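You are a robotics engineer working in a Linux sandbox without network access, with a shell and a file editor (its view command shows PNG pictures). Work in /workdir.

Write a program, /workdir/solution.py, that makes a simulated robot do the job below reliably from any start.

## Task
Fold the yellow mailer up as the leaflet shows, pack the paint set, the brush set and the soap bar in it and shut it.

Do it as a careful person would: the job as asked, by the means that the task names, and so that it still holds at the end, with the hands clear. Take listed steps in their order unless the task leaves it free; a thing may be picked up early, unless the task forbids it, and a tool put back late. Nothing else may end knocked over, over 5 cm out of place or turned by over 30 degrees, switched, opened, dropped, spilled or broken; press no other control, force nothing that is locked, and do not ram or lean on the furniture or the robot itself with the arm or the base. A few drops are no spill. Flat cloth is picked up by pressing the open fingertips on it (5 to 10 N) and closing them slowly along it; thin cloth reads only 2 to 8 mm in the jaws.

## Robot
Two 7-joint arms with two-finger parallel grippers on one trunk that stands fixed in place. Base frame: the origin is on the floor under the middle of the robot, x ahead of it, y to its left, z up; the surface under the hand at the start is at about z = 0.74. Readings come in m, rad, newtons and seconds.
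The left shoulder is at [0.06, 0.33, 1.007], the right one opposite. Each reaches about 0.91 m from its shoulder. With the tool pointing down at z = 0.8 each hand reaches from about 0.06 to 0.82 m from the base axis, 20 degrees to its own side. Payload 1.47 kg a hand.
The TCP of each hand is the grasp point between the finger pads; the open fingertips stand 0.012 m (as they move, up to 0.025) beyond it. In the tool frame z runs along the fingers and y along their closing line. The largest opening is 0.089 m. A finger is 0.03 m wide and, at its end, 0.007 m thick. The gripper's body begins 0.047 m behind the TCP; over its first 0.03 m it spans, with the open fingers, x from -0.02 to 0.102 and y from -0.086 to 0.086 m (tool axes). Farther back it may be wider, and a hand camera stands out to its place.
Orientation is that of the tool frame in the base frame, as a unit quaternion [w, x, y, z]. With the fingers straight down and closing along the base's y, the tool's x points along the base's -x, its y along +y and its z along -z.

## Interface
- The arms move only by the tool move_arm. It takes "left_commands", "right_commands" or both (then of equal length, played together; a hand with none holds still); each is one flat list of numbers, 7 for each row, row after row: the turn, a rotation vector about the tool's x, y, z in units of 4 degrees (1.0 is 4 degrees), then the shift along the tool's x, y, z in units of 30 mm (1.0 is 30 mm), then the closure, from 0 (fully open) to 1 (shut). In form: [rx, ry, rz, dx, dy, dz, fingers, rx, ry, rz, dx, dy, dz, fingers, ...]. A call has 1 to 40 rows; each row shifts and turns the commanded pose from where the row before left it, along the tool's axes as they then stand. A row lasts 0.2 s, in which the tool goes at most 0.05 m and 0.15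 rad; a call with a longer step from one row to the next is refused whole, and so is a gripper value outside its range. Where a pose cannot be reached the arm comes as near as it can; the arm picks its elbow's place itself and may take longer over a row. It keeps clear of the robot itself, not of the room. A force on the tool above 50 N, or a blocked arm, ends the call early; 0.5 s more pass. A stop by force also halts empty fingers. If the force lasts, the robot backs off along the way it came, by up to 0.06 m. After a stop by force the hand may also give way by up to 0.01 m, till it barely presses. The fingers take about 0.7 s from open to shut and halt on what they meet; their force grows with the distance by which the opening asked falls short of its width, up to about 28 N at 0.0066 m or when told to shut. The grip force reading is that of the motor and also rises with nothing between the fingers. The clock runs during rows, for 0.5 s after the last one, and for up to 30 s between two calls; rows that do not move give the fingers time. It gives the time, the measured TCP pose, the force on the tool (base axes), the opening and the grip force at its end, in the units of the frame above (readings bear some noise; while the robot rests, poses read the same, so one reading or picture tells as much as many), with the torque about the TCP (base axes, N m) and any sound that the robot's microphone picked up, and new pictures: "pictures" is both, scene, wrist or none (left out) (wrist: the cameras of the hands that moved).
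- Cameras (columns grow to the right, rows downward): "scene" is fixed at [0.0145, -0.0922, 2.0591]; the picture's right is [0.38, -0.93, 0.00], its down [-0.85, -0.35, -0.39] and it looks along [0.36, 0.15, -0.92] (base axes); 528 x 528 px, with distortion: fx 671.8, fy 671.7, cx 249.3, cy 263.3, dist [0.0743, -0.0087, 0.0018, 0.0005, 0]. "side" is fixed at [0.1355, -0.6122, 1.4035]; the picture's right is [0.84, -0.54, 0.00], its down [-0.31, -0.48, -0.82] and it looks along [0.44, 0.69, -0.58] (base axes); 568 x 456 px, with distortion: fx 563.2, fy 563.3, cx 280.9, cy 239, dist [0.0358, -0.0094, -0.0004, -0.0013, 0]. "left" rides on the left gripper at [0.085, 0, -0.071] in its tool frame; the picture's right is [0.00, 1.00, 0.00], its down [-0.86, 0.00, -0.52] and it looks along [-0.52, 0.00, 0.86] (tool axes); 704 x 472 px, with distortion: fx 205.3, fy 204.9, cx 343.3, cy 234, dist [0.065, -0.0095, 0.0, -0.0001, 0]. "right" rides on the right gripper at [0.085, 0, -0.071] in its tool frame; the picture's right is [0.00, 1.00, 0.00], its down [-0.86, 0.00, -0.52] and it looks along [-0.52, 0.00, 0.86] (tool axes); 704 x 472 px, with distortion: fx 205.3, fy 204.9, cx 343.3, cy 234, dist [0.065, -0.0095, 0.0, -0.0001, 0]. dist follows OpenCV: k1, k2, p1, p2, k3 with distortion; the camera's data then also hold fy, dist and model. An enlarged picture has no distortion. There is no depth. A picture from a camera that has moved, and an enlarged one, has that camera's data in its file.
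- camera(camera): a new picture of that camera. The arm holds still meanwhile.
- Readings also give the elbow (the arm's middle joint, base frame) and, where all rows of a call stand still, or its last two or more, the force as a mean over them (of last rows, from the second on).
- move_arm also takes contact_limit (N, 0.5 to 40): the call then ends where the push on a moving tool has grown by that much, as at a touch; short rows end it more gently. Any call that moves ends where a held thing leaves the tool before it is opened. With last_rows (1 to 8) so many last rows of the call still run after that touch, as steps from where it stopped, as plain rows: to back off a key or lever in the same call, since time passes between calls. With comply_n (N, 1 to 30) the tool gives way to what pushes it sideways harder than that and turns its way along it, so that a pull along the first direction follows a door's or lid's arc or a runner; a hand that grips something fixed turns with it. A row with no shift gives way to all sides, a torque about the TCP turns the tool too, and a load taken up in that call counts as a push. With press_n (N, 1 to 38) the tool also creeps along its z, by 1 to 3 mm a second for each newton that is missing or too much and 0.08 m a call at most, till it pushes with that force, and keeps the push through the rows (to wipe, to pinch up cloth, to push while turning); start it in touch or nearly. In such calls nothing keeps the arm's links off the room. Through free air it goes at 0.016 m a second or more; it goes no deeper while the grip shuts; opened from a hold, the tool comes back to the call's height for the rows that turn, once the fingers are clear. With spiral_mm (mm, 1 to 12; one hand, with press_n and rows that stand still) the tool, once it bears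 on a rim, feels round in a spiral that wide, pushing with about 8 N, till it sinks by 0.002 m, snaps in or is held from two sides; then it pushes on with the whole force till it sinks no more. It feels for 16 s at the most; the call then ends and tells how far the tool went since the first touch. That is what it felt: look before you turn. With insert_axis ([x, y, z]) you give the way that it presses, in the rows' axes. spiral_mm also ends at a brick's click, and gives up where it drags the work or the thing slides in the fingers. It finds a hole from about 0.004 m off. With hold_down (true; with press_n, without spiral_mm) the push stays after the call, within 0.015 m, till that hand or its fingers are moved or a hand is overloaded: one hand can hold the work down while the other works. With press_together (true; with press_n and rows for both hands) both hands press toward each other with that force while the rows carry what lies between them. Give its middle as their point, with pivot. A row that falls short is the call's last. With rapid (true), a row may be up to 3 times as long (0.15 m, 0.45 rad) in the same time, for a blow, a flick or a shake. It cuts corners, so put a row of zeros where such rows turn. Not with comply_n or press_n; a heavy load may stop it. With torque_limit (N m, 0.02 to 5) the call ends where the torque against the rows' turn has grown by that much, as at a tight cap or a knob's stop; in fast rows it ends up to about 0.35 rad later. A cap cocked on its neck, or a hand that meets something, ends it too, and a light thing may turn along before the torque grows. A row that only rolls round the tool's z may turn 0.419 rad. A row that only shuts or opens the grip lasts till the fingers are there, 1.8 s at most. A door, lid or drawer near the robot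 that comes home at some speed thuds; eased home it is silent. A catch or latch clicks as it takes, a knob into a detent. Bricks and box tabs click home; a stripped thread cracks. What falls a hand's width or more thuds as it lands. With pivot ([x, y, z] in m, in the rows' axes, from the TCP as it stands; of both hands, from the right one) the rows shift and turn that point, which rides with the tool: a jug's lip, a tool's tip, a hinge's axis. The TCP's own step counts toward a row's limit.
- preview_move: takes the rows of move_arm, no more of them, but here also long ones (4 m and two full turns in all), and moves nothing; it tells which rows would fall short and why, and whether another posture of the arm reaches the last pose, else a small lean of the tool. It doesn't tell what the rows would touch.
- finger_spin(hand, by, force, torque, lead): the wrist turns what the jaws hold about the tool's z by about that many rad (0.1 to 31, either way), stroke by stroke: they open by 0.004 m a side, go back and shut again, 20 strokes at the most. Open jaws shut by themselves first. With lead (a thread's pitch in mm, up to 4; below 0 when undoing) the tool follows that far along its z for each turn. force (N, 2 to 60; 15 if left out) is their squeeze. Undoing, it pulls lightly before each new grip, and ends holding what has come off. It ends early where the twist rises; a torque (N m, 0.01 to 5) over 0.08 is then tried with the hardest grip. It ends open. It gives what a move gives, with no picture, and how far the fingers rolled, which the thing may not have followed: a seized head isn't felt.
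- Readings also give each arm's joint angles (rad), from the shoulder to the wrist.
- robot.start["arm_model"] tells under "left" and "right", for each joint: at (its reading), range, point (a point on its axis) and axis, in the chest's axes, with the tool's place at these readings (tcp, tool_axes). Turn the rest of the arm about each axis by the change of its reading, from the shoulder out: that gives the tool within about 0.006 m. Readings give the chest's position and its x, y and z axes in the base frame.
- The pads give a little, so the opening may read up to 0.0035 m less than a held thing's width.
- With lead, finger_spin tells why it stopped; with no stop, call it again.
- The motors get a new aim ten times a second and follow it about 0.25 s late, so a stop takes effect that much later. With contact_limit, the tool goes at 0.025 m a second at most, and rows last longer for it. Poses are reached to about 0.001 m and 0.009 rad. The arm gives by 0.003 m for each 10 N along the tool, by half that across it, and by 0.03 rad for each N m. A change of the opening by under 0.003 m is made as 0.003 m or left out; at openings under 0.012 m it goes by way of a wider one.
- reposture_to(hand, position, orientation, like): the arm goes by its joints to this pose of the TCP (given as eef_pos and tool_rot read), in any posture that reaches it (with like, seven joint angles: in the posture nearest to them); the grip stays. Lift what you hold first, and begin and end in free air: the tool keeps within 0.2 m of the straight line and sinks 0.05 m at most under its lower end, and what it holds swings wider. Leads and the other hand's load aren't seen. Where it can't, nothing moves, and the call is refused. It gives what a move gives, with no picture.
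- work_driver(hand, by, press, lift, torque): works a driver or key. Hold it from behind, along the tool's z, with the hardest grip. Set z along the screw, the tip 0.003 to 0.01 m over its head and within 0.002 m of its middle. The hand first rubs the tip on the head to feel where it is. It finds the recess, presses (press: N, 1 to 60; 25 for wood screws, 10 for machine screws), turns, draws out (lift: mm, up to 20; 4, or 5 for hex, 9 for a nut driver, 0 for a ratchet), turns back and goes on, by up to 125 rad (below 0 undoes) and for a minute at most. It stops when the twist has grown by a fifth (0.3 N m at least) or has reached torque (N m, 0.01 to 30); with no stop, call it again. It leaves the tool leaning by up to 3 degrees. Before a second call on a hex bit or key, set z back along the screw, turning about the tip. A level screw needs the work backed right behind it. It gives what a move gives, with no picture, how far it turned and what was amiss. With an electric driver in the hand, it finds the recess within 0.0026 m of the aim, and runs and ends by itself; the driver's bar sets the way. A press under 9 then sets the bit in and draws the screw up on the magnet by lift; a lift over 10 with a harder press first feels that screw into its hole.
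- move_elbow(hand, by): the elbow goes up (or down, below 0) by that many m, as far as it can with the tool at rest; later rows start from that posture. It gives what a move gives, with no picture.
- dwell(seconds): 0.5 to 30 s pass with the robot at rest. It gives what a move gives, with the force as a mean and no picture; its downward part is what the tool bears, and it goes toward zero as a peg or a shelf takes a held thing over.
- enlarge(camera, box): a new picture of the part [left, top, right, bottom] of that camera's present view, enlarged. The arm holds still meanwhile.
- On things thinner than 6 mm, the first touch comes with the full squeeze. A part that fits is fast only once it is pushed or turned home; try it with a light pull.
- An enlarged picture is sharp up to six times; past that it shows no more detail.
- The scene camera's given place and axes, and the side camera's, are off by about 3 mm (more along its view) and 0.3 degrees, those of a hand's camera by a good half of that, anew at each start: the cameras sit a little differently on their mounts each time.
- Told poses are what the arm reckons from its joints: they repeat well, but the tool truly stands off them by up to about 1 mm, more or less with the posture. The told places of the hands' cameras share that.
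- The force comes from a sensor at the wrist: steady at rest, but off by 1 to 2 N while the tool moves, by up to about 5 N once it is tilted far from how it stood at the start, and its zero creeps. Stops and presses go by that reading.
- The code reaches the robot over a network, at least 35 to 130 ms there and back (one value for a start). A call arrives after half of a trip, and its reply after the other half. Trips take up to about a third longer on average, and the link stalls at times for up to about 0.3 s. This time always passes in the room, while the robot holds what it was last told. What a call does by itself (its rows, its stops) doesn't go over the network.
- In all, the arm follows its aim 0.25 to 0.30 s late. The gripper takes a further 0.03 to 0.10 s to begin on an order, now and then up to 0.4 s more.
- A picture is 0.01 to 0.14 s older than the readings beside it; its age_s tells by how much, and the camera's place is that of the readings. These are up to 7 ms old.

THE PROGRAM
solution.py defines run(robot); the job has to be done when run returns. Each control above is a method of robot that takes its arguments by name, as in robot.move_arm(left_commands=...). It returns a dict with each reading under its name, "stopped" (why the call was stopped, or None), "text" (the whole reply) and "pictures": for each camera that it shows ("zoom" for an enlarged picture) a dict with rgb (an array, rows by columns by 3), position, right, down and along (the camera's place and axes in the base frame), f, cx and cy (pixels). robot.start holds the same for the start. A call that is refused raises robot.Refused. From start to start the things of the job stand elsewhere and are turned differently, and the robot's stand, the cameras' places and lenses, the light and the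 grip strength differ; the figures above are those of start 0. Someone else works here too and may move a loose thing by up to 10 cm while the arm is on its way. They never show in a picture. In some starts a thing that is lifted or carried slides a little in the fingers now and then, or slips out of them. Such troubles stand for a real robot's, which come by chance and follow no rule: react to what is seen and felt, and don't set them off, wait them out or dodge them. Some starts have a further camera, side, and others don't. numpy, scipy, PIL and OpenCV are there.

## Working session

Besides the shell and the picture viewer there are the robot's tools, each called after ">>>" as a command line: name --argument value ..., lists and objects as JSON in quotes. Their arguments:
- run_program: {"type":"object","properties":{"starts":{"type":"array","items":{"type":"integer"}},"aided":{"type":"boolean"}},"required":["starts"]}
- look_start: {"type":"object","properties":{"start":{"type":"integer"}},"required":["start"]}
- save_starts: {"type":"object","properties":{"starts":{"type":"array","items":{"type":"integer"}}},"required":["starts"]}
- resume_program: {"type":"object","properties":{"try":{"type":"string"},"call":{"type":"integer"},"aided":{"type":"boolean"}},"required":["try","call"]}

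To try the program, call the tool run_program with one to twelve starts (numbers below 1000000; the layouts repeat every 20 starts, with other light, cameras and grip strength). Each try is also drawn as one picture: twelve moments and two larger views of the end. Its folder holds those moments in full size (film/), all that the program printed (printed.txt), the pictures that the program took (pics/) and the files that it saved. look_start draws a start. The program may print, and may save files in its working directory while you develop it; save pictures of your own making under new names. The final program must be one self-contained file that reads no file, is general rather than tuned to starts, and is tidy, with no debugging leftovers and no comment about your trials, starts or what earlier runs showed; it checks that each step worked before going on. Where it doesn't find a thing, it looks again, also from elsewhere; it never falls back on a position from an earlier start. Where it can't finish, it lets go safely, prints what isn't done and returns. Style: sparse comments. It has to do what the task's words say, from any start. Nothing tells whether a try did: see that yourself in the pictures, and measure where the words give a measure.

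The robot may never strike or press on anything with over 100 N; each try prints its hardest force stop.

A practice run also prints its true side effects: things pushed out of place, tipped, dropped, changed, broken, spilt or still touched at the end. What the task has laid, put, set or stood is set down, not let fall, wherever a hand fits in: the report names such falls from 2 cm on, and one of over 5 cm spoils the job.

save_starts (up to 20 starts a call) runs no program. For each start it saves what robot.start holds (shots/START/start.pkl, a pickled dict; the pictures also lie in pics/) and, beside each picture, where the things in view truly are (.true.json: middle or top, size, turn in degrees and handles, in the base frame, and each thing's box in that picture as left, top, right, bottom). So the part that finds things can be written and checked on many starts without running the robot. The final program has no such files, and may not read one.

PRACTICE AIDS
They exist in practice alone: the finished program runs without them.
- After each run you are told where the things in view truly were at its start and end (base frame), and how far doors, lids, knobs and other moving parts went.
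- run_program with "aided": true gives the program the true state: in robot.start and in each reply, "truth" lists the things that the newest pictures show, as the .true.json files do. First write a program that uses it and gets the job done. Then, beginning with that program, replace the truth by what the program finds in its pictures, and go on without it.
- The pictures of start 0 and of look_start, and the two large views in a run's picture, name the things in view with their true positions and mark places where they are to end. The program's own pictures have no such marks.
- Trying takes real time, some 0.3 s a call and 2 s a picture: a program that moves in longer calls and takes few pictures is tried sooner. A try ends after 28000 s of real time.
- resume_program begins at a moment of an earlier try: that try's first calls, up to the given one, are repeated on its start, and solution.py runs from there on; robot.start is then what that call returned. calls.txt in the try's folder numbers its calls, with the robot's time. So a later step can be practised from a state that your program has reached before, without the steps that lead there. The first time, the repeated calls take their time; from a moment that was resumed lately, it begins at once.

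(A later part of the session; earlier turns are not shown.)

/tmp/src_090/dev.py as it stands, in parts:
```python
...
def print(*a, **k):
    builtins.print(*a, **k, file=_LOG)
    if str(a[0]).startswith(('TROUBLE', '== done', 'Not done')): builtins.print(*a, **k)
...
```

```bash
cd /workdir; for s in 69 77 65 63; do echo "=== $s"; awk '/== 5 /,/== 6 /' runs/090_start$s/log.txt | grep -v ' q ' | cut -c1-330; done
```

```text
=== 69
== 5 ('roll_side', ('right',)) #203 t415 37:38
  look #207 0.96 [520.6   0.6   0.1] err [0.6 0.6 0.1]  back:72 front:80/84 lbe:84 lfe:82 rbe:84 rfe:82
  look #220 0.97 [520.7  -1.5  -0. ] err [ 0.7  0.5 -0. ]  back:71 front:80/84 lbe:83 lfe:82 rbe:83 rfe:82
   rolled #233 l [-5.  36.9  5.4] g31.2 F[-5.1  2.8 15.5] r [ -6.1 -72.2  58.2] g68.8 F[ 0.2 -0.2  2.8] [521.  -3.   0.] back:71.5 front:78.5 lbe:83.3 lfe:81.8 rbe:103.5 rfe:103.1 ri:25.9 ro:92.7 rt:51.7 TAB v21.5 z79.1
   held #242 l [ 3.3 94.3 47.8] g29.2 F[-1.   0.5 10.2] r [ -6.1 -71.9  57.7] g68.4 F[0.1 0.  1.4] [521.  -3.   0.] lbe:84.1 lfe:82.0 rbe:90.0 rfe:90.0 ri:25.0 ro:90.4 rt:56.0 TAB v23.6 z77.7
   low #248 l [ 2.6 94.  47.7] g29.2 F[-0.2 -0.4  8.4] r [ -5.6 -83.9   8.9] g32.4 F[-0.4 -2.   2.6] [521.  -3.   0.] front:89.8 lbe:84.1 lfe:82.0 rbe:89.5 rfe:89.5 ri:62.6 ro:89.2 rt:98.1 TAB v65.0 z3.5
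   pinched #252 l [ 2.5 94.4 47.2] g29.2 F[-0.4  0.4  7.4] r [ -6.1 -90.3  10.2] g9.2 F[-0.1 -0.5  4.2] [521.  -1.   0.] front:90.5 lbe:85.0 lfe:83.0 rbe:89.6 rfe:89.6 ri:109.7 ro:90.0 rt:70.4 TAB v86.5 z2.8
 #253 SOUND heard: click, click
   swept #256 l [ 2.4 94.3 47.2] g29.2 F[-0.9  0.2  8. ] r [ -6.3 -92.9   4.7] g13.6 F[ 0.4  0.7 -0.7] [522.  -2.   0.] front:90.4 lbe:84.6 lfe:82.4 rbe:89.6 rfe:89.6 ri:98.9 ro:89.7 rt:81.0 TAB v86.0 z1.6
   swept #260 l [ 2.4 94.4 47.2] g29.2 F[-0.6  0.2  7.8] r [ -5.6 -92.8   4.7] g13.6 F[ 0.1  0.4 -0.1] [522.  -2.   0.] front:90.4 lbe:84.7 lfe:82.5 rbe:89.6 rfe:89.6 ri:96.9 ro:89.7 rt:83.3 TAB v86.3 z1.4
   seated #266 r [ -4.  -87.1  65.3] g0.0 F[-7.4 -5.  24. ]
 #271 reposture right [ 0.1 -0.3 -0.5  2.3  0.4  1.4  1.1]
  look #274 0.97 [524.5  -0.   -0.5] err [0.5 1.  0.5]  lfe:81/84 ri:87
== 6 ('roll_side', ('left',)) #274 t513 40:03
=== 77
== 5 ('roll_side', ('right',)) #212 t451 38:10
  look #216 0.88 [521.1   0.9   0.1] err [ 1.1 -0.1  0.1]  back:73 front:80 lbe:84 lfe:83 rbe:84 rfe:82
  look #229 0.85 [521.   -1.8  -0.2] err [ 1.   0.2 -0.2]  back:72 front:80 lbe:84 lfe:83 rbe:82 rfe:82
   rolled #242 l [-5.1 36.3  5.2] g31.2 F[-4.7  3.7 15.4] r [ -6.2 -71.   58.1] g68.9 F[-0.3  0.2  3. ] [520.  -2.   0.] back:72.2 front:78.2 lbe:84.0 lfe:82.6 rbe:103.0 rfe:100.8 ri:23.4 ro:92.4 rt:53.8 TAB v21.8 z79.7
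   held #251 l [ 2.4 93.6 50. ] g28.1 F[-0.7  0.5  9.6] r [ -5.9 -71.2  57.7] g68.4 F[ 0.7 -0.6  1.7] [520.  -2.   0.] lbe:86.0 lfe:83.5 rbe:90.0 rfe:90.0 ri:22.9 ro:90.4 rt:57.2 TAB v23.7 z78.6
   low #257 l [ 2.1 93.5 49.2] g28.1 F[-0.6  0.3  8.4] r [ -5.6 -82.7   8.8] g32.5 F[ 0.1 -0.4  2.9] [520.  -2.   0.] front:87.6 lbe:85.9 lfe:83.4 rbe:89.5 rfe:89.5 ri:62.6 ro:89.3 rt:98.2 TAB v65.1 z3.4
   pinched #261 l [ 1.4 93.6 48.5] g28.1 F[-1.1  0.3  8. ] r [ -5.7 -89.7   9.7] g9.6 F[0.9 0.2 3.2] [520.  -1.   0.] front:88.0 lbe:86.5 lfe:84.0 rbe:89.6 rfe:89.6 ri:107.8 ro:89.9 rt:72.3 TAB v86.4 z2.6
 #262 SOUND heard: click, click
   swept #265 l [ 1.5 93.7 48.2] g28.1 F[-0.8  0.4  7.4] r [ -6.4 -93.    5. ] g14.0 F[0.2 0.6 0.2] [521.  -2.   0.] front:88.5 lbe:85.6 lfe:82.8 rbe:89.6 rfe:89.6 ri:98.8 ro:89.7 rt:81.5 TAB v86.4 z1.6
   swept #269 l [ 1.4 93.9 48.1] g28.3 F[-0.7  0.5  7.2] r [ -6.5 -92.4   4.7] g14.0 F[0.8 1.  0.3] [522.  -2.   1.] front:88.7 lbe:85.3 lfe:82.3 rbe:89.6 rfe:89.5 ri:96.0 ro:89.6 rt:83.5 TAB v85.5 z1.3
   seated #276 r [ -3.5 -87.3  64.8] g0.0 F[-7.1 -6.7 26.9]
 #281 reposture right [ 0.1 -0.3 -0.5  2.3  0.4  1.4  1.1]
  look #284 0.94 [527.2  -1.1  -0.1] err [ 3.2 -0.1 -0.1]  lbe:84 lfe:81/84 ri:87/90 ro:90/93
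== 6 ('roll_side', ('left',)) #284 t552 40:41
=== 65
== 5 ('roll_side', ('right',)) #155 t351 35:49
  look #159 0.89 [521.4   0.5   0.2] err [ 0.4 -0.5  0.2]  back:72 front:80 lbe:84 lfe:82 rbe:83 rfe:82
  look #172 0.87 [520.6  -0.4   0.1] err [0.6 0.6 0.1]  back:71 front:80 lbe:84 lfe:82 rbe:82 rfe:81
   rolled #185 l [-5.4 36.2  4.9] g31.3 F[-5.   3.6 15.2] r [ -6.3 -71.8  57.9] g68.9 F[-0.2  0.1  3.8] [521.  -1.   0.] back:71.5 front:78.4 lbe:83.7 lfe:82.3 rbe:101.4 rfe:97.5 ri:26.7 ro:91.7 rt:52.3 TAB v22.5 z78.7
   held #194 l [ 2.7 93.3 47.5] g28.3 F[-1.   0.6  8.6] r [ -6.2 -71.8  57.7] g68.5 F[ 0.1 -0.9  2.2] [521.  -1.   0.] lbe:85.4 lfe:83.5 rbe:90.0 rfe:90.0 ri:25.7 ro:90.4 rt:55.1 TAB v23.7 z78.0
   low #200 l [ 1.8 93.9 47. ] g28.3 F[-1.7  0.8  8.1] r [ -5.8 -81.7   9.2] g33.2 F[-1.4  1.2  2.5] [521.  -1.   0.] back:90.9 front:90.6 lbe:85.2 lfe:83.2 rbe:89.7 rfe:89.7 ri:60.8 ro:90.1 rt:98.7 TAB v63.7 z3.4
   pinched #204 l [ 1.7 94.  46.5] g28.3 F[-1.2  0.6  7.3] r [ -5.8 -90.1   9.9] g9.2 F[0.9 1.2 2.5] [521.   0.   0.] back:91.0 front:91.3 lbe:85.7 lfe:83.9 rfe:89.6 ri:110.3 ro:90.0 rt:69.7 TAB v86.4 z2.9
 #205 SOUND heard: click, click
   swept #208 l [ 1.6 93.9 46.5] g28.3 F[-1.6  0.6  7.6] r [ -6.2 -92.3   5.1] g14.1 F[-0.5  0.7 -0.1] [521.   0.   0.] back:91.0 front:91.2 lbe:85.4 lfe:83.5 rfe:89.6 ri:99.4 ro:89.7 rt:80.8 TAB v86.3 z1.7
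   swept #212 l [ 1.5 93.8 46.5] g28.3 F[-1.3  0.5  7.2] r [ -6.6 -91.9   4.7] g14.1 F[-0.5  0.5  0.2] [522.  -1.   0.] back:91.0 front:91.2 lbe:85.3 lfe:83.3 rfe:89.6 ri:97.8 ro:89.7 rt:81.8 TAB v85.6 z1.5
   seated #218 r [ -4.  -87.   65.5] g0.0 F[-7.4 -5.8 24.3]
 #222 reposture right [ 0.1 -0.3 -0.5  2.3  0.4  1.4  1.1]
  look #225 0.88 [524.4  -0.8  -0.4] err [ 1.4 -0.8  0.6]  lbe:84 lfe:82
== 6 ('roll_side', ('left',)) #225 t451 38:16
=== 63
== 5 ('roll_side', ('right',)) #156 t343 35:53
  look #160 0.98 [520.8  -0.3  -0.1] err [-0.2  0.7 -0.1]  back:72 front:80 lbe:83 lfe:82 rbe:83 rfe:83
  look #173 0.97 [520.4  -1.9  -0.2] err [ 0.4  0.1 -0.2]  back:71 front:80 lbe:83 lfe:82 rbe:82 rfe:82
   rolled #187 l [-5.5 36.3  5.2] g30.8 F[-4.4  2.9 16.2] r [ -6.2 -71.4  57.7] g68.3 F[-0.7  0.1  3. ] [521.  -3.   0.] back:71.3 front:78.4 lbe:83.1 lfe:82.2 rbe:102.2 rfe:100.0 ri:27.2 ro:92.2 rt:51.3 TAB v22.0 z78.7
   held #196 l [ 1.8 93.3 47.2] g27.5 F[-0.4  0.2  8.5] r [ -6.1 -71.7  57.3] g68.3 F[ 0.7 -0.3  1.7] [521.  -2.   0.] lbe:84.2 lfe:82.8 rbe:90.0 rfe:90.0 ri:26.7 ro:90.4 rt:54.4 TAB v23.7 z77.8
   low #202 l [ 1.5 93.5 46.8] g27.5 F[-0.5  0.   8. ] r [ -5.6 -82.7   8.8] g32.5 F[-1.  -0.8  3.3] [521.  -2.   0.] front:90.3 lbe:83.8 lfe:82.5 rbe:89.5 rfe:89.5 ri:62.9 ro:89.1 rt:98.0 TAB v65.2 z3.5
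   pinched #206 l [ 1.3 93.9 46.1] g27.2 F[-0.6  0.3  7.7] r [ -6.1 -89.9   9.6] g9.2 F[0.2 1.4 2.6] [521.  -2.   0.] front:90.8 lbe:84.3 lfe:83.0 rbe:89.6 rfe:89.6 ri:110.0 ro:90.0 rt:70.1 TAB v86.5 z2.9
 #207 SOUND heard: click, click
   swept #210 l [ 1.3 93.7 46.1] g27.2 F[-0.6  0.1  7.6] r [ -6.1 -92.7   4.7] g13.9 F[ 0.5  1.  -0.2] [522.  -2.   0.] front:90.9 lbe:83.8 lfe:82.2 rbe:89.6 rfe:89.6 ri:99.1 ro:89.7 rt:81.2 TAB v86.4 z1.6
   swept #214 l [ 1.3 94.  46.1] g27.2 F[-0.8  0.6  7.9] r [ -6.2 -92.5   5.1] g13.9 F[ 0.1  1.2 -0.3] [522.  -2.   0.] front:91.1 lbe:83.6 lfe:82.1 rbe:89.6 rfe:89.6 ri:97.3 ro:89.7 rt:83.0 TAB v86.4 z1.4
   seated #220 r [ -3.8 -87.3  65.4] g0.0 F[-5.6 -5.4 24.1]
 #225 reposture right [ 0.1 -0.3 -0.5  2.3  0.4  1.4  1.1]
  look #228 0.95 [524.7  -0.5  -1. ] err [ 0.7 -0.5 -0. ]  lfe:81
== 6 ('roll_side', ('left',)) #228 t444 38:22
```

```bash
cd /workdir && for d in runs/072_* runs/090_*; do echo -n "$(basename $d): "; for k in 5 6; do awk "/== $k /,/== $((k+1)) /" $d/log.txt | awk '/swept/{n++} /click/{if(!c){c=n+1}} END{printf " sweeps %d click@%s |", n, c}'; done; grep -h "^   pinched" $d/log.txt | head -1 | grep -o ' r \[[^]]*\] g[0-9.]*' ; done; python3 - <<'E'
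import glob
for d in sorted(glob.glob('/workdir/runs/074_*')+glob.glob('/workdir/runs/079_*')):
    L=[l.split() for l in open(d+'/calls.txt')]; t=[float(l[1]) for l in L]; n=[l[3] for l in L]; dt=[0]+[b-a for a,b in zip(t,t[1:])]
    out=[]
    for i in range(5,len(n)-20):
        if n[i]=='reposture_to' and n[i+1]==n[i+2]=='move_arm' and 4.5<dt[i+2]<5.2 and dt[i+1]<2:
            j=i+3; s=''
            while n[j]=='move_arm' and j<i+24: s+=f' {dt[j]:.1f}'; j+=1
            out.append(f'   {i+1}:{s}')
    print(d.split('/')[-1]); print('\n'.join(out))
E
```

```text
072_start40:  sweeps 2 click@1 | sweeps 2 click@1 | r [ -6.4 -89.4   9.3] g9.2
072_start43:  sweeps 2 click@1 | sweeps 2 click@1 | r [ -5.9 -89.9   9.8] g9.2
072_start44:  sweeps 2 click@1 | sweeps 2 click@1 | r [ -5.8 -89.8   9.7] g9.2
072_start45:  sweeps 6 click@6 | sweeps 2 click@1 | r [ -5.6 -89.2  10. ] g9.2
072_start46:  sweeps 2 click@1 | sweeps 2 click@1 | r [ -6.1 -89.2   9.8] g9.3
072_start47:  sweeps 2 click@1 | sweeps 2 click@1 | r [ -5.8 -89.6   9.6] g9.3
072_start50:  sweeps 2 click@1 | sweeps 2 click@1 | r [ -6.4 -89.7   9.8] g9.3
072_start51:  sweeps 2 click@1 | sweeps 2 click@1 | r [ -6.2 -90.3  10.2] g9.3
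072_start53:  sweeps 2 click@1 | sweeps 2 click@1 | r [ -6.  -90.4   9.6] g9.2
072_start54:  sweeps 2 click@1 | sweeps 2 click@1 | r [ -5.8 -90.    9.7] g9.2
072_start55:  sweeps 2 click@1 | sweeps 2 click@1 | r [ -6.2 -89.6  10.1] g9.4
072_start58:  sweeps 2 click@1 | sweeps 2 click@1 | r [ -5.8 -89.3   9.2] g9.2
090_start25:  sweeps 2 click@1 | sweeps 2 click@1 | r [ -5.6 -90.   10.2] g9.2
090_start41:  sweeps 3 click@2 | sweeps 2 click@1 | r [ -6.1 -89.3   9.5] g9.2
090_start60:  sweeps 2 click@1 | sweeps 2 click@1 | r [ -5.6 -88.8   9.9] g9.2
090_start61:  sweeps 6 click@5 | sweeps 2 click@1 | r [ -5.4 -90.2   9.4] g9.2
090_start63:  sweeps 2 click@1 | sweeps 2 click@1 | r [ -6.1 -89.9   9.6] g9.2
090_start64:  sweeps 2 click@1 | sweeps 2 click@1 | r [ -5.6 -89.7   9.6] g9.2
090_start65:  sweeps 2 click@1 | sweeps 2 click@1 | r [ -5.8 -90.1   9.9] g9.2
090_start67:  sweeps 6 click@6 | sweeps 2 click@1 | r [ -6.1 -90.1   9.9] g9.4
090_start69:  sweeps 2 click@1 | sweeps 2 click@1 | r [ -6.1 -90.3  10.2] g9.2
090_start71:  sweeps 2 click@1 | sweeps 2 click@1 | r [ -5.9 -89.9   9.7] g9.2
090_start77:  sweeps 2 click@1 | sweeps 2 click@1 | r [ -5.7 -89.7   9.7] g9.6
090_start86:  sweeps 2 click@1 | sweeps 2 click@1 | r [ -6.2 -90.    9.7] g9.1
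074_start41
   222: 3.2 1.9 2.3 1.0 1.0 1.1 1.0 1.8 0.9 1.4 2.8 6.5 5.6 5.7 1.6 2.1 3.1 6.4 5.7 5.6 1.0
   282: 3.9 2.4 1.0 1.5 2.7 6.4 5.7 1.0 1.4 1.1 0.8 1.9 1.4 1.0 1.1 1.2 3.4 8.6 0.9
074_start42
   168: 3.9 1.6 2.3 1.8 1.1 1.0 1.1 1.9 1.0 1.5 2.8 6.4 5.7 1.1 1.5 1.3 1.9 1.5 1.1 1.1 1.3
   221: 3.3 2.4 0.9 1.6 3.1 6.5 5.7 1.1 1.3 1.2 0.9 1.9 1.5 1.1 1.1 1.3 3.6 8.7 0.9
074_start48
   194: 3.8 1.7 2.3 1.0 1.1 1.0 1.1 2.4 0.8 1.5 3.0 6.5 5.6 1.1 1.2 1.3 1.9 1.4 1.1 1.2 3.1
   247: 3.8 1.9 0.8 1.5 2.8 6.5 5.6 1.1 1.4 1.2 1.9 1.5 1.1 1.2 3.6 8.7
074_start49
   242: 3.3 1.6 2.2 1.1 1.0 1.0 1.0 1.8 0.9 1.4 7.6 6.4 5.6 1.1 1.2 1.7 1.9 1.4 1.0 1.2 3.0
   294: 3.2 1.8 0.9 2.1 2.6 6.4 5.6 1.0 1.3 1.2 1.6 1.8 1.4 1.0 1.2 3.5 8.7 0.9
074_start52
   222: 3.8 2.3 0.8 1.4 2.8 6.4 5.6 0.9 1.2 1.2 0.7 1.8 1.4 1.0 1.0 1.1 3.6 8.6 0.8
074_start56
   177: 3.2 1.6 2.2 1.0 1.0 0.9 1.0 1.8 0.8 1.4 7.5 6.4 5.6 1.0 1.2 1.7 1.8 1.3 1.0 1.2 3.0
   229: 3.7 2.3 0.8 2.5 2.7 6.4 5.6 1.0 1.1 1.1 0.7 1.8 1.4 1.0 1.0 1.1 3.6 8.6 0.7
074_start57
   221: 3.2 1.6 2.2 1.0 1.1 1.0 1.0 2.3 0.8 1.5 3.0 6.4 5.6 1.0 1.2 1.2 1.8 1.5 1.0 1.0 1.2
   275: 3.7 2.4 0.8 1.5 2.6 6.4 5.6 1.0 1.2 1.1 0.8 1.8 1.4 1.0 1.2 3.5 8.6 0.8
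074_start59
   234: 3.7 2.3 0.9 1.4 2.8 6.4 5.7 1.0 1.4 1.0 1.0 1.8 1.4 1.0 1.0 1.3 3.4 8.6 0.9
074_start63
   182: 3.8 1.7 2.2 1.1 1.0 1.1 1.0 2.4 0.9 1.4 2.9 6.4 5.7 1.0 1.2 1.3 1.8 1.5 1.0 1.0 1.3
   235: 3.8 2.4 0.9 1.5 2.7 6.4 5.7 1.1 1.3 1.2 0.9 1.9 1.4 1.1 1.2 3.4 8.7
074_start66
   223: 3.2 1.6 2.2 1.0 1.0 1.0 1.1 2.3 0.8 1.5 7.5 6.4 5.6 1.1 1.2 1.2 1.8 1.4 1.0 1.0 1.2
   277: 3.2 2.6 0.7 1.5 2.7 6.4 5.6 1.0 1.2 1.1 0.9 1.9 1.4 1.0 1.2 3.4 8.6 0.9
074_start70
   194: 3.8 1.7 2.2 1.0 1.1 1.0 1.0 2.4 0.8 1.5 2.7 6.5 5.6 1.0 1.3 1.2 1.8 1.5 1.0 1.0 1.2
   247: 3.3 2.3 0.9 1.4 2.9 6.4 5.7 1.0 1.4 1.1 0.8 1.8 1.5 1.0 1.2 3.6 8.7 0.8
074_start74
   193: 3.2 1.6 2.2 1.0 1.0 1.1 1.0 1.8 0.8 1.4 2.8 6.5 5.6 5.6 1.0 1.2 1.8 1.8 1.4 1.0 1.2
   247: 3.8 2.4 0.8 1.5 2.7 6.4 5.6 1.0 1.3 0.9 0.8 1.9 1.4 1.0 1.0 1.2 3.4 8.6
079_start60
   179: 3.9 1.7 2.2 1.1 1.1 1.1 1.1 2.5 0.9 1.5 2.8 6.5 5.7 1.1 1.3 1.3 1.9 1.4 1.2 1.1 1.3
   233: 3.9 2.4 0.9 1.6 2.8 6.6 5.7 1.1 1.2 1.3 0.9 1.8 1.5 1.3 1.3 3.5 8.7 0.9
079_start61
   221: 3.7 1.6 2.2 1.0 1.0 1.0 1.0 2.3 0.8 1.5 2.7 6.4 5.6 1.0 1.4 1.2 1.8 1.4 1.0 1.0 1.2
   275: 3.2 2.3 0.8 1.5 2.9 6.5 5.6 1.0 1.2 1.0 0.8 1.8 1.4 1.0 1.2 3.5 8.7
079_start64
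   182: 3.3 1.6 2.2 0.9 1.0 1.0 1.0 1.7 0.8 1.4 7.5 6.4 5.6 1.0 1.1 1.2 1.8 1.4 0.9 1.0 1.2
   236: 3.7 2.3 0.8 1.4 2.7 6.4 5.5 1.0 1.2 1.2 1.7 1.4 1.0 0.9 1.2 3.4 8.5 0.8
079_start65
   193: 3.8 1.6 2.3 1.0 1.0 1.1 1.0 2.4 0.8 1.5 2.9 6.4 5.6 1.1 1.3 1.3 1.8 1.5 1.0 1.3 3.0
   245: 3.8 2.4 0.8 1.5 2.6 6.5 5.6 1.0 1.3 1.1 0.8 1.9 1.4 1.0 1.1 1.2 3.4 8.6
079_start67
   159: 3.8 1.6 2.2 1.1 1.0 1.0 1.0 2.4 0.9 1.4 3.0 6.4 5.7 1.0 1.2 1.3 1.8 1.4 1.0 1.1 1.2
   212: 3.8 2.3 0.9 1.5 3.1 6.4 5.7 1.1 1.3 1.2 1.8 1.4 1.1 1.0 1.2 3.5 8.6 0.8
079_start69
   227: 3.2 1.6 2.3 1.0 1.1 1.0 1.0 2.4 0.8 1.4 2.9 6.4 5.6 5.6 1.6 2.1 2.8 6.4 5.6 5.6 1.6
079_start71
   169: 3.3 1.6 2.2 1.0 1.0 1.0 1.1 1.8 0.8 1.5 3.2 6.4 5.7 5.6 1.6 2.1 3.0 6.4 5.6 5.6 1.6
   241: 3.2 1.8 0.8 1.5 2.7 6.4 5.6 1.0 1.2 1.1 0.8 1.8 1.5 1.0 1.0 1.2 3.4 8.6 0.8
079_start73
   212: 3.2 1.7 2.2 1.1 1.0 1.0 1.1 2.4 0.8 1.5 2.7 6.5 5.6 1.0 1.3 1.2 1.9 1.4 1.0 1.1 1.2
   265: 3.7 1.9 0.8 2.1 2.7 6.4 5.7 1.0 1.4 1.2 0.9 1.8 1.4 1.1 1.2 3.5 8.6 0.9
079_start75
   254: 3.7 2.3 0.8 1.4 2.9 6.4 5.7 1.0 2.1 1.1 0.8 1.8 1.3 1.0 1.0 1.3 3.4 8.6 1.5
079_start77
   237: 3.8 1.7 2.2 1.0 1.1 1.0 1.0 2.4 0.8 1.6 2.7 6.5 5.6 1.0 1.2 1.3 1.8 1.4 1.1 1.2 3.0
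   290: 3.8 2.0 1.0 1.4 1.1 1.4 9.2 0.8
079_start83
   180: 3.7 1.5 2.2 0.9 1.0 1.0 0.9 2.3 0.8 1.4 3.1 6.4 5.5 1.0 1.3 1.2 1.8 1.4 1.0 1.0 1.2
   233: 3.7 1.8 0.8 2.2 3.0 6.4 5.5 1.0 1.3 1.2 1.8 1.3 1.0 1.0 1.2 3.3 8.6 0.8
079_start86
   246: 3.2 1.6 2.1 1.0 0.9 1.0 1.0 2.3 0.7 1.4 2.8 6.4 5.6 1.1 1.1 1.2 1.8 1.3 1.0 0.9 1.2
   300: 3.7 2.2 0.8 1.4 2.9 6.9 5.6 0.9 1.2 1.2 1.7 1.4 0.9 1.0 1.2 3.3 8.6 0.8
```

```bash
cd /workdir && for s in 61 67 41; do echo "=== $s"; awk '/== 5 /,/== 6 /' runs/090_start$s/log.txt | grep -v ' q ' | cut -c1-330; done
```

```text
=== 61
== 5 ('roll_side', ('right',)) #216 t452 37:49
  look #220 0.97 [519.2  -0.1  -0.4] err [ 0.2 -0.1 -0.4]  back:72 front:80 lbe:83 lfe:83 rbe:84 rfe:82
  look #233 0.89 [519.   -0.7  -0.3] err [-0.   0.3 -0.3]  back:71 front:80 lbe:83 lfe:83 rbe:83 rfe:81
   rolled #246 l [-5.4 36.6  5.8] g30.7 F[-4.2  2.3 14.4] r [ -5.7 -71.4  57.8] g68.1 F[0.  0.8 2.8] [520.  -1.   0.] back:71.1 front:77.9 lbe:82.7 lfe:83.1 rbe:103.9 rfe:103.9 ri:27.3 ro:93.0 rt:50.5 TAB v21.1 z78.6
   held #255 l [ 3.1 94.  48.1] g29.6 F[-0.4  0.2  9. ] r [ -5.3 -71.7  57.4] g68.1 F[0.7 1.  1.6] [521.  -1.   0.] lbe:83.5 lfe:83.9 rbe:90.0 rfe:90.0 ri:26.8 ro:90.4 rt:54.7 TAB v23.7 z77.3
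   low #261 l [ 2.3 94.2 47.9] g29.6 F[-0.2 -0.5  8.5] r [ -5.5 -82.6   8.9] g32.6 F[-0.4 -0.1  3.4] [521.  -1.   0.] front:91.2 lbe:83.2 lfe:83.6 rbe:89.5 rfe:89.5 ri:63.0 ro:89.1 rt:98.0 TAB v65.3 z3.4
   pinched #265 l [ 2.1 94.2 47.8] g29.6 F[-0.4  0.   9. ] r [ -5.4 -90.2   9.4] g9.2 F[0.8 0.7 3.3] [521.  -1.   0.] front:91.3 lbe:83.5 lfe:84.0 rbe:89.6 rfe:89.6 ri:110.2 ro:90.0 rt:69.8 TAB v86.4 z2.9
   swept #269 l [ 2.3 94.3 47.8] g29.6 F[0.  0.  8.9] r [ -5.4 -92.2   4.9] g14.4 F[1.  0.9 0.5] [521.  -1.   0.] front:91.3 lbe:82.9 lfe:83.1 rbe:89.6 rfe:89.6 ri:109.2 ro:89.9 rt:69.8 TAB v85.3 z2.9
   swept #273 l [ 2.1 94.5 47.8] g29.2 F[-0.2  0.2  8.9] r [ -5.9 -92.1   4.6] g15.2 F[0.8 0.7 0.2] [522.  -1.   0.] front:91.3 lbe:82.8 lfe:83.1 rbe:89.6 rfe:89.6 ri:109.2 ro:89.9 rt:69.7 TAB v85.2 z3.0
   swept #277 l [ 2.1 94.4 47.8] g29.2 F[-0.4  0.1  9. ] r [ -5.3 -91.9   4.5] g14.4 F[1.1 0.6 0.2] [522.  -1.   0.] front:91.2 lbe:82.8 lfe:83.0 rbe:89.6 rfe:89.6 ri:105.9 ro:89.8 rt:73.2 TAB v85.3 z2.6
   low #282 l [-0.2 95.  61.8] g28.1 F[ 0.3 -0.2  0.3] r [ -5.1 -81.3   7.8] g31.4 F[ 0.4 -0.2  0.8] [522.   1.   0.] back:89.4 front:83.5 lbe:81.8 lfe:81.3 rbe:89.6 rfe:89.6 ri:102.7 ro:89.7 rt:76.5 TAB v85.3 z2.2
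   pinched #286 l [-0.2 95.  61.8] g28.1 F[ 0.3 -0.3  0.3] r [ -5.2 -89.    9.4] g9.2 F[-0.3 -0.2  2.9] [522.   0.   0.] front:83.6 lbe:81.8 lfe:81.3 rbe:89.6 rfe:89.6 ri:103.3 ro:89.8 rt:77.1 TAB v86.6 z2.1
   swept #290 l [-0.2 95.  61.8] g28.1 F[ 0.2 -0.1  0.5] r [ -5.6 -91.8   4.3] g14.1 F[0.1 0.  0.5] [522.  -2.   0.] front:83.8 lbe:81.8 lfe:81.3 rbe:89.5 rfe:89.5 ri:99.3 ro:89.6 rt:79.9 TAB v85.2 z1.8
 #291 SOUND heard: click, click
   swept #294 l [-0.2 94.9 61.8] g28.1 F[ 0.3 -0.3  0.3] r [ -5.2 -91.4   5.3] g14.1 F[ 0.5 -0.6  0.6] [523.  -1.   0.] front:87.7 lbe:81.8 lfe:81.3 rbe:89.5 rfe:89.5 ri:98.2 ro:89.6 rt:81.1 TAB v85.3 z1.6
   swept #298 l [-0.2 95.  61.8] g28.1 F[ 0.4 -0.2  0.2] r [ -5.5 -90.9   5.1] g14.1 F[ 0.2 -0.1  0.5] [522.  -1.   0.] front:87.8 lbe:81.8 lfe:81.3 rbe:89.5 rfe:89.5 ri:97.1 ro:89.6 rt:82.2 TAB v85.3 z1.5
   seated #304 r [ -3.5 -84.9  64.8] g0.0 F[-6.8 -3.4 24.1]
 #309 reposture right [ 0.1 -0.3 -0.5  2.3  0.4  1.4  1.1]
  look #312 0.96 [523.4  -3.5  -0.5] err [ 1.4 -0.5 -0.5]  lfe:81/84 ri:86/90 ro:90/95 rt:93
== 6 ('roll_side', ('left',)) #312 t582 41:13
=== 67
== 5 ('roll_side', ('right',)) #135 t296 34:59
  look #139 0.95 [520.1   0.8   0.1] err [0.1 1.8 0.1]  back:72 front:80/84 lbe:85 lfe:83 rbe:84 rfe:82
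  look #152 0.88 [519.6  -1.1  -0.1] err [ 0.6  0.9 -0.1]  back:71 front:80/84 lbe:85 lfe:83 rbe:83 rfe:81
   rolled #165 l [-5.6 36.1  5.3] g31.2 F[-4.4  2.  15.8] r [ -6.  -71.6  57.4] g68.3 F[-0.1 -0.5  3. ] [520.  -3.   0.] back:71.3 front:78.2 lbe:84.8 lfe:82.7 rbe:104.3 rfe:105.1 ri:27.9 ro:93.2 rt:50.4 TAB v20.7 z77.8
   held #174 l [ 1.9 93.3 47.4] g28.5 F[-0.3 -0.4  8.5] r [ -6.2 -71.5  57. ] g67.9 F[-0.4 -0.6  1.4] [520.  -3.   0.] lbe:86.5 lfe:83.8 rbe:90.0 rfe:90.0 ri:27.1 ro:90.4 rt:54.8 TAB v23.6 z76.8
   low #180 l [ 1.5 93.6 46.9] g28.1 F[ 0.2 -0.5  7.7] r [ -5.9 -82.5   8.8] g33.1 F[0.2 0.7 1.1] [520.  -3.   0.] front:91.2 lbe:86.4 lfe:83.7 rbe:89.7 rfe:89.7 ri:60.2 ro:90.2 rt:99.0 TAB v63.4 z3.5
   pinched #184 l [ 1.2 93.6 46.9] g28.1 F[-0.5 -0.2  8.4] r [ -6.1 -90.1   9.9] g9.4 F[ 0.5 -0.8  2.1] [520.  -1.   0.] front:91.3 lbe:86.8 lfe:84.3 rbe:89.6 rfe:89.6 ri:110.5 ro:90.0 rt:69.6 TAB v86.6 z2.9
   swept #188 l [ 1.3 93.6 46.9] g28.1 F[-0.1 -0.1  8.5] r [ -5.5 -92.9   4.8] g14.0 F[ 0.6  1.  -0.4] [521.  -2.   0.] front:91.3 lbe:86.5 lfe:83.8 rbe:89.6 rfe:89.6 ri:109.8 ro:90.0 rt:70.0 TAB v86.2 z2.9
   swept #192 l [ 1.3 93.6 46.9] g28.1 F[-0.2 -0.1  8.5] r [ -5.9 -92.1   4.7] g14.0 F[0.3 1.  0.3] [521.  -2.   0.] front:91.3 lbe:86.3 lfe:83.6 rbe:89.6 rfe:89.6 ri:109.0 ro:89.9 rt:70.0 TAB v85.3 z2.9
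   swept #196 l [ 1.4 93.8 47. ] g28.1 F[-0.2  0.2  8.7] r [ -6.1 -91.8   4.9] g14.0 F[-0.2  1.3 -0.2] [521.  -1.   0.] front:91.3 lbe:86.4 lfe:83.7 rbe:89.6 rfe:89.6 ri:109.3 ro:89.9 rt:70.0 TAB v85.6 z2.9
   low #201 l [ 0.2 94.3 61.6] g26.9 F[ 0.2 -0.5  0.2] r [ -5.7 -81.1   8.5] g31.6 F[ 0.5 -0.2 -0.2] [522.   0.   0.] back:90.0 front:91.3 lbe:84.6 lfe:81.0 rbe:89.6 rfe:89.6 ri:109.0 ro:89.9 rt:70.0 TAB v85.3 z2.9
   pinched #205 l [ 0.1 94.1 61.6] g26.9 F[ 0.2 -0.5  0.3] r [ -6.  -88.9   9.2] g9.4 F[ 0.2 -0.2 -0.2] [522.   0.   0.] front:91.2 lbe:84.6 lfe:80.9 rbe:89.6 rfe:89.6 ri:109.7 ro:90.0 rt:70.3 TAB v86.4 z2.9
   swept #209 l [ 0.1 94.1 61.6] g26.9 F[ 0.3 -0.3  0.3] r [ -5.8 -91.8   4.9] g14.4 F[ 0.2 -0.2  0. ] [523.  -2.   0.] front:83.7 lbe:84.5 lfe:80.9 rbe:89.5 rfe:89.5 ri:102.0 ro:89.6 rt:77.2 TAB v85.3 z2.1
   swept #213 l [ 0.1 94.1 61.6] g26.9 F[ 0.2 -0.7  0.4] r [ -6.1 -91.4   4.9] g14.0 F[ 0.5 -0.2 -0.2] [523.  -3.   0.] front:83.8 lbe:84.5 lfe:80.9 rbe:89.5 rfe:89.5 ri:100.6 ro:89.6 rt:78.6 TAB v85.3 z1.9
 #214 SOUND heard: click, click
   swept #217 l [ 0.1 94.3 61.6] g26.9 F[ 0.1 -0.6  0.2] r [ -5.9 -91.4   5.1] g14.4 F[ 0.3 -0.2 -0.2] [524.  -1.   0.] front:87.7 lbe:84.5 lfe:80.9 rbe:89.5 rfe:89.5 ri:99.3 ro:89.6 rt:80.0 TAB v85.3 z1.8
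 #223 t408 r [515.7 -86.5  65.2] e[ 0.2  3.7 11.7] a0.5 F[-5.6 -5.6 23.2] g0.0 
   seated #224 r [ -3.7 -85.4  65.1] g0.0 F[-6.8 -6.8 26.7]
 #229 reposture right [ 0.1 -0.3 -0.5  2.3  0.4  1.4  1.1]
  look #232 0.90 [525.2  -1.7   0.3] err [1.2 0.3 0.3]  lfe:81/84 ri:86/90 rt:93
== 6 ('roll_side', ('left',)) #232 t426 38:20
=== 41
== 5 ('roll_side', ('right',)) #206 t434 37:54
  look #210 0.97 [519.3  -0.1   0. ] err [-0.7 -0.1  0. ]  back:73 front:80 lbe:84 lfe:83 rbe:84 rfe:82
  look #223 0.97 [519.4  -0.1   0.1] err [-0.6 -0.1  0.1]  back:71 front:80 lbe:84 lfe:82 rbe:82 rfe:81/84
   rolled #236 l [-5.5 36.3  5.2] g31.3 F[-5.   3.8 15.9] r [ -5.8 -71.3  57.4] g68.9 F[ 0.8 -0.4  1.9] [521.   0.   0.] back:71.6 front:78.0 lbe:83.9 lfe:82.4 rbe:103.6 rfe:102.9 ri:26.8 ro:92.8 rt:51.6 TAB v21.2 z78.1
   held #245 l [ 2.2 93.1 47.1] g27.5 F[-0.5  1.4  8.2] r [ -5.9 -71.3  56.9] g68.3 F[ 0.6 -0.6  0.6] [521.   0.   0.] lbe:85.9 lfe:83.7 rbe:90.0 rfe:90.0 ri:26.1 ro:90.4 rt:55.6 TAB v23.6 z77.0
   low #251 l [ 1.7 92.8 47.1] g27.5 F[0.1 0.1 7.9] r [ -5.9 -81.9   8.9] g32.5 F[ 1.  -0.4  1.5] [521.   0.   0.] front:91.2 lbe:86.0 lfe:83.9 rbe:89.5 rfe:89.5 ri:62.9 ro:89.1 rt:98.0 TAB v65.2 z3.5
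   pinched #255 l [ 2.2 92.8 46.9] g27.5 F[-1.1  0.4  9. ] r [ -6.1 -89.3   9.5] g9.2 F[1.  1.2 1.6] [521.   0.   0.] front:91.3 lbe:86.5 lfe:84.3 rbe:89.6 rfe:89.6 ri:110.5 ro:90.0 rt:69.6 TAB v86.6 z2.9
   swept #259 l [ 2.4 92.7 46.9] g27.5 F[-1.   0.2  8.8] r [ -6.4 -93.    5.2] g13.9 F[ 0.1  0.3 -0.4] [521.  -1.   0.] front:91.2 lbe:85.1 lfe:82.8 rbe:89.6 rfe:89.6 ri:104.7 ro:89.8 rt:75.4 TAB v86.3 z2.3
 #260 SOUND heard: click, click
   swept #263 l [ 2.3 92.9 46.8] g27.2 F[-1.   0.4  8.6] r [ -6.  -92.7   5.1] g13.6 F[ 0.2 -0.3 -0.5] [522.  -1.   0.] front:91.2 lbe:84.8 lfe:82.3 rbe:89.6 rfe:89.6 ri:99.2 ro:89.7 rt:80.7 TAB v86.0 z1.7
   swept #267 l [ 2.4 93.1 46.8] g27.2 F[-0.7  0.8  8.6] r [ -6.7 -92.    5. ] g13.6 F[ 0.2  0.  -0.5] [522.  -1.   0.] front:91.2 lbe:84.9 lfe:82.4 rbe:89.6 rfe:89.6 ri:97.9 ro:89.7 rt:82.0 TAB v86.0 z1.5
   seated #274 r [ -3.6 -86.3  65.4] g0.0 F[-8.2 -5.9 26.3]
 #278 reposture right [ 0.1 -0.3 -0.5  2.3  0.4  1.4  1.1]
  look #281 0.96 [524.1  -1.5  -0.5] err [ 1.1 -0.5  0.5]  lfe:81/85 ri:86/90 ro:90/94 rt:93
== 6 ('roll_side', ('left',)) #281 t545 40:47
```

```bash
cd /workdir && for d in runs/090_*; do echo -n "$(basename $d | cut -c10-): "; awk '/== 5 /,/== 6 /' $d/log.txt | grep -E '^   (held|low|pinched|swept)' | head -4 | python3 -c "
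import sys,re
for l in sys.stdin:
    g=lambda k:(re.search(' '+k+r':([\d.]+)',l) or [0,'-'])[1]
    m=re.search(r' l \[([^]]*)\] g([\d.]+) F\[([^]]*)\]',l)
    print(l.split()[0][:3], 'u%s z%s F%s'%(m[1].split()[0],m[1].split()[2],m[3].split()[2]) if l.split()[0]=='low' else '', 'f',g('front'),'b',g('back'),'t',g('rt'),end=' | ')
print()"; done; for d in runs/090_*; do echo -n "$(basename $d | cut -c10-): "; awk '/== 6 /,/== 7 /' $d/log.txt | grep -E '^   (rolled|low|pinched|swept)' | head -4 | python3 -c "
import sys,re
for l in sys.stdin:
    g=lambda k:(re.search(' '+k+r':([\d.]+)',l) or [0,'-'])[1]
    m=re.search(r' l \[([^]]*)\] g([\d.]+) F\[([^]]*)\]',l)
    print(l.split()[0][:3], 'F[%s]'%m[3] if l.split()[0] in('low','rolled') else '', 'f',g('front'),'e',g('lfe'),g('lbe'),'t',g('lt'),end=' | ')
print()"; done
```

```text
25: hel  f - b - t 55.8 | low u2.3 z47.9 F8.4 f 91.2 b - t 98.5 | pin  f 91.3 b - t 69.9 | swe  f 91.2 b - t 81.0 | 
41: hel  f - b - t 55.6 | low u1.7 z47.1 F7.9 f 91.2 b - t 98.0 | pin  f 91.3 b - t 69.6 | swe  f 91.2 b - t 75.4 | 
60: hel  f - b - t 53.7 | low u3.2 z47.2 F8.6 f 89.3 b - t 98.5 | pin  f 90.2 b - t 70.8 | swe  f 90.1 b - t 81.1 | 
61: hel  f - b - t 54.7 | low u2.3 z47.9 F8.5 f 91.2 b - t 98.0 | pin  f 91.3 b - t 69.8 | swe  f 91.3 b - t 69.8 | 
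63: hel  f - b - t 54.4 | low u1.5 z46.8 F8. f 90.3 b - t 98.0 | pin  f 90.8 b - t 70.1 | swe  f 90.9 b - t 81.2 | 
64: hel  f - b - t 55.3 | low u2.6 z46.8 F9.2 f 90.5 b - t 97.9 | pin  f 90.9 b - t 70.4 | swe  f 90.9 b - t 81.0 | 
65: hel  f - b - t 55.1 | low u1.8 z47. F8.1 f 90.6 b 90.9 t 98.7 | pin  f 91.3 b 91.0 t 69.7 | swe  f 91.2 b 91.0 t 80.8 | 
67: hel  f - b - t 54.8 | low u1.5 z46.9 F7.7 f 91.2 b - t 99.0 | pin  f 91.3 b - t 69.6 | swe  f 91.3 b - t 70.0 | 
69: hel  f - b - t 56.0 | low u2.6 z47.7 F8.4 f 89.8 b - t 98.1 | pin  f 90.5 b - t 70.4 | swe  f 90.4 b - t 81.0 | 
71: hel  f - b - t 55.4 | low u3.1 z46.7 F9. f 90.2 b - t 98.0 | pin  f 90.5 b - t 72.0 | swe  f 90.6 b - t 81.1 | 
77: hel  f - b - t 57.2 | low u2.1 z49.2 F8.4 f 87.6 b - t 98.2 | pin  f 88.0 b - t 72.3 | swe  f 88.5 b - t 81.5 | 
86: hel  f - b - t 56.2 | low u2.5 z47.3 F8.1 f 90.8 b - t 98.1 | pin  f 91.2 b - t 71.2 | swe  f 91.1 b - t 81.5 | 
25: rol F[-0.3 -0.1  1.6] f 88.4 e 89.8 89.8 t 69.0 | low F[-0.3  1.7  3.9] f 88.4 e 89.5 89.5 t 98.5 | pin  f 88.4 e 89.6 89.6 t 71.0 | swe  f 89.2 e 89.5 89.5 t 81.2 | 
41: rol F[-0.9  1.6  1.6] f 88.4 e 90.0 90.0 t 67.6 | low F[-1.1  1.2  2.2] f 88.4 e 89.6 89.6 t 99.0 | pin  f 88.4 e 89.6 89.6 t 71.1 | swe  f 89.2 e 89.5 89.5 t 80.0 | 
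60: rol F[-1.7  0.7  1.8] f 88.4 e 90.0 90.0 t 67.5 | low F[-2.   2.4  4. ] f 88.4 e 89.8 89.8 t 99.2 | pin  f 88.4 e 89.6 89.6 t 71.3 | swe  f 88.6 e 89.5 89.5 t 81.0 | 
61: rol F[-0.7 -1.7  3. ] f 88.2 e 89.6 89.6 t 67.3 | low F[-0.2  0.4  3.5] f 88.2 e 89.6 89.5 t 98.8 | pin  f 88.2 e 89.6 89.6 t 71.2 | swe  f 88.4 e 89.5 89.5 t 80.9 | 
63: rol F[-0.6  0.6  2.2] f 88.4 e 89.8 89.8 t 67.4 | low F[-1.4 -0.2  2.3] f 88.4 e 89.5 89.5 t 98.4 | pin  f 88.4 e 89.6 89.6 t 70.8 | swe  f 89.0 e 89.6 89.6 t 80.5 | 
64: rol F[0.2 0.9 2.4] f 88.2 e 90.0 90.0 t 67.9 | low F[-1.1  2.5  2.4] f 88.2 e 89.5 89.5 t 98.4 | pin  f 88.2 e 89.6 89.6 t 70.6 | swe  f 89.2 e 89.5 89.5 t 80.5 | 
65: rol F[ 0.9 -0.8 -0.1] f 88.5 e 89.8 89.8 t 67.8 | low F[-0.2  2.3  1.2] f 88.5 e 89.5 89.5 t 98.3 | pin  f 88.5 e 89.7 89.7 t 71.5 | swe  f 89.2 e 89.5 89.5 t 80.8 | 
67: rol F[-0.1  0.1  1.9] f 88.3 e 90.0 90.0 t 66.8 | low F[-0.3 -0.7  1.5] f 88.3 e 89.5 89.5 t 98.3 | pin  f 88.3 e 89.6 89.6 t 70.2 | swe  f 89.1 e 89.6 89.6 t 81.7 | 
69: rol F[ 0.5 -0.4  1.4] f 88.2 e 90.0 90.0 t 67.4 | low F[0.  0.3 1.4] f 88.3 e 89.5 89.5 t 97.0 | pin  f 88.3 e 89.6 89.6 t 71.0 | swe  f 89.0 e 89.5 89.5 t 81.8 | 
71: rol F[0.2 1.3 1.1] f 88.3 e 90.0 90.0 t 67.3 | low F[-0.6 -1.1 -0.3] f 88.3 e 89.6 89.6 t 98.6 | pin  f 88.3 e 89.8 89.8 t 71.6 | swe  f 89.2 e 89.5 89.5 t 81.4 | 
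77: rol F[-0.8 -0.6  0.5] f 88.3 e 89.9 89.8 t 66.8 | low F[-1.7  2.6  5.3] f 88.3 e 89.9 89.9 t 99.3 | pin  f 88.3 e 89.7 89.7 t 71.9 | swe  f 89.1 e 89.5 89.5 t 81.5 | 
86: rol F[-1.2  0.   1.2] f 88.4 e 90.0 90.0 t 66.8 | low F[1.3 1.4 0.2] f 88.4 e 89.8 89.8 t 95.2 | pin  f 88.4 e 89.7 89.7 t 71.0 | swe  f 89.2 e 89.5 89.5 t 81.0 | 
```

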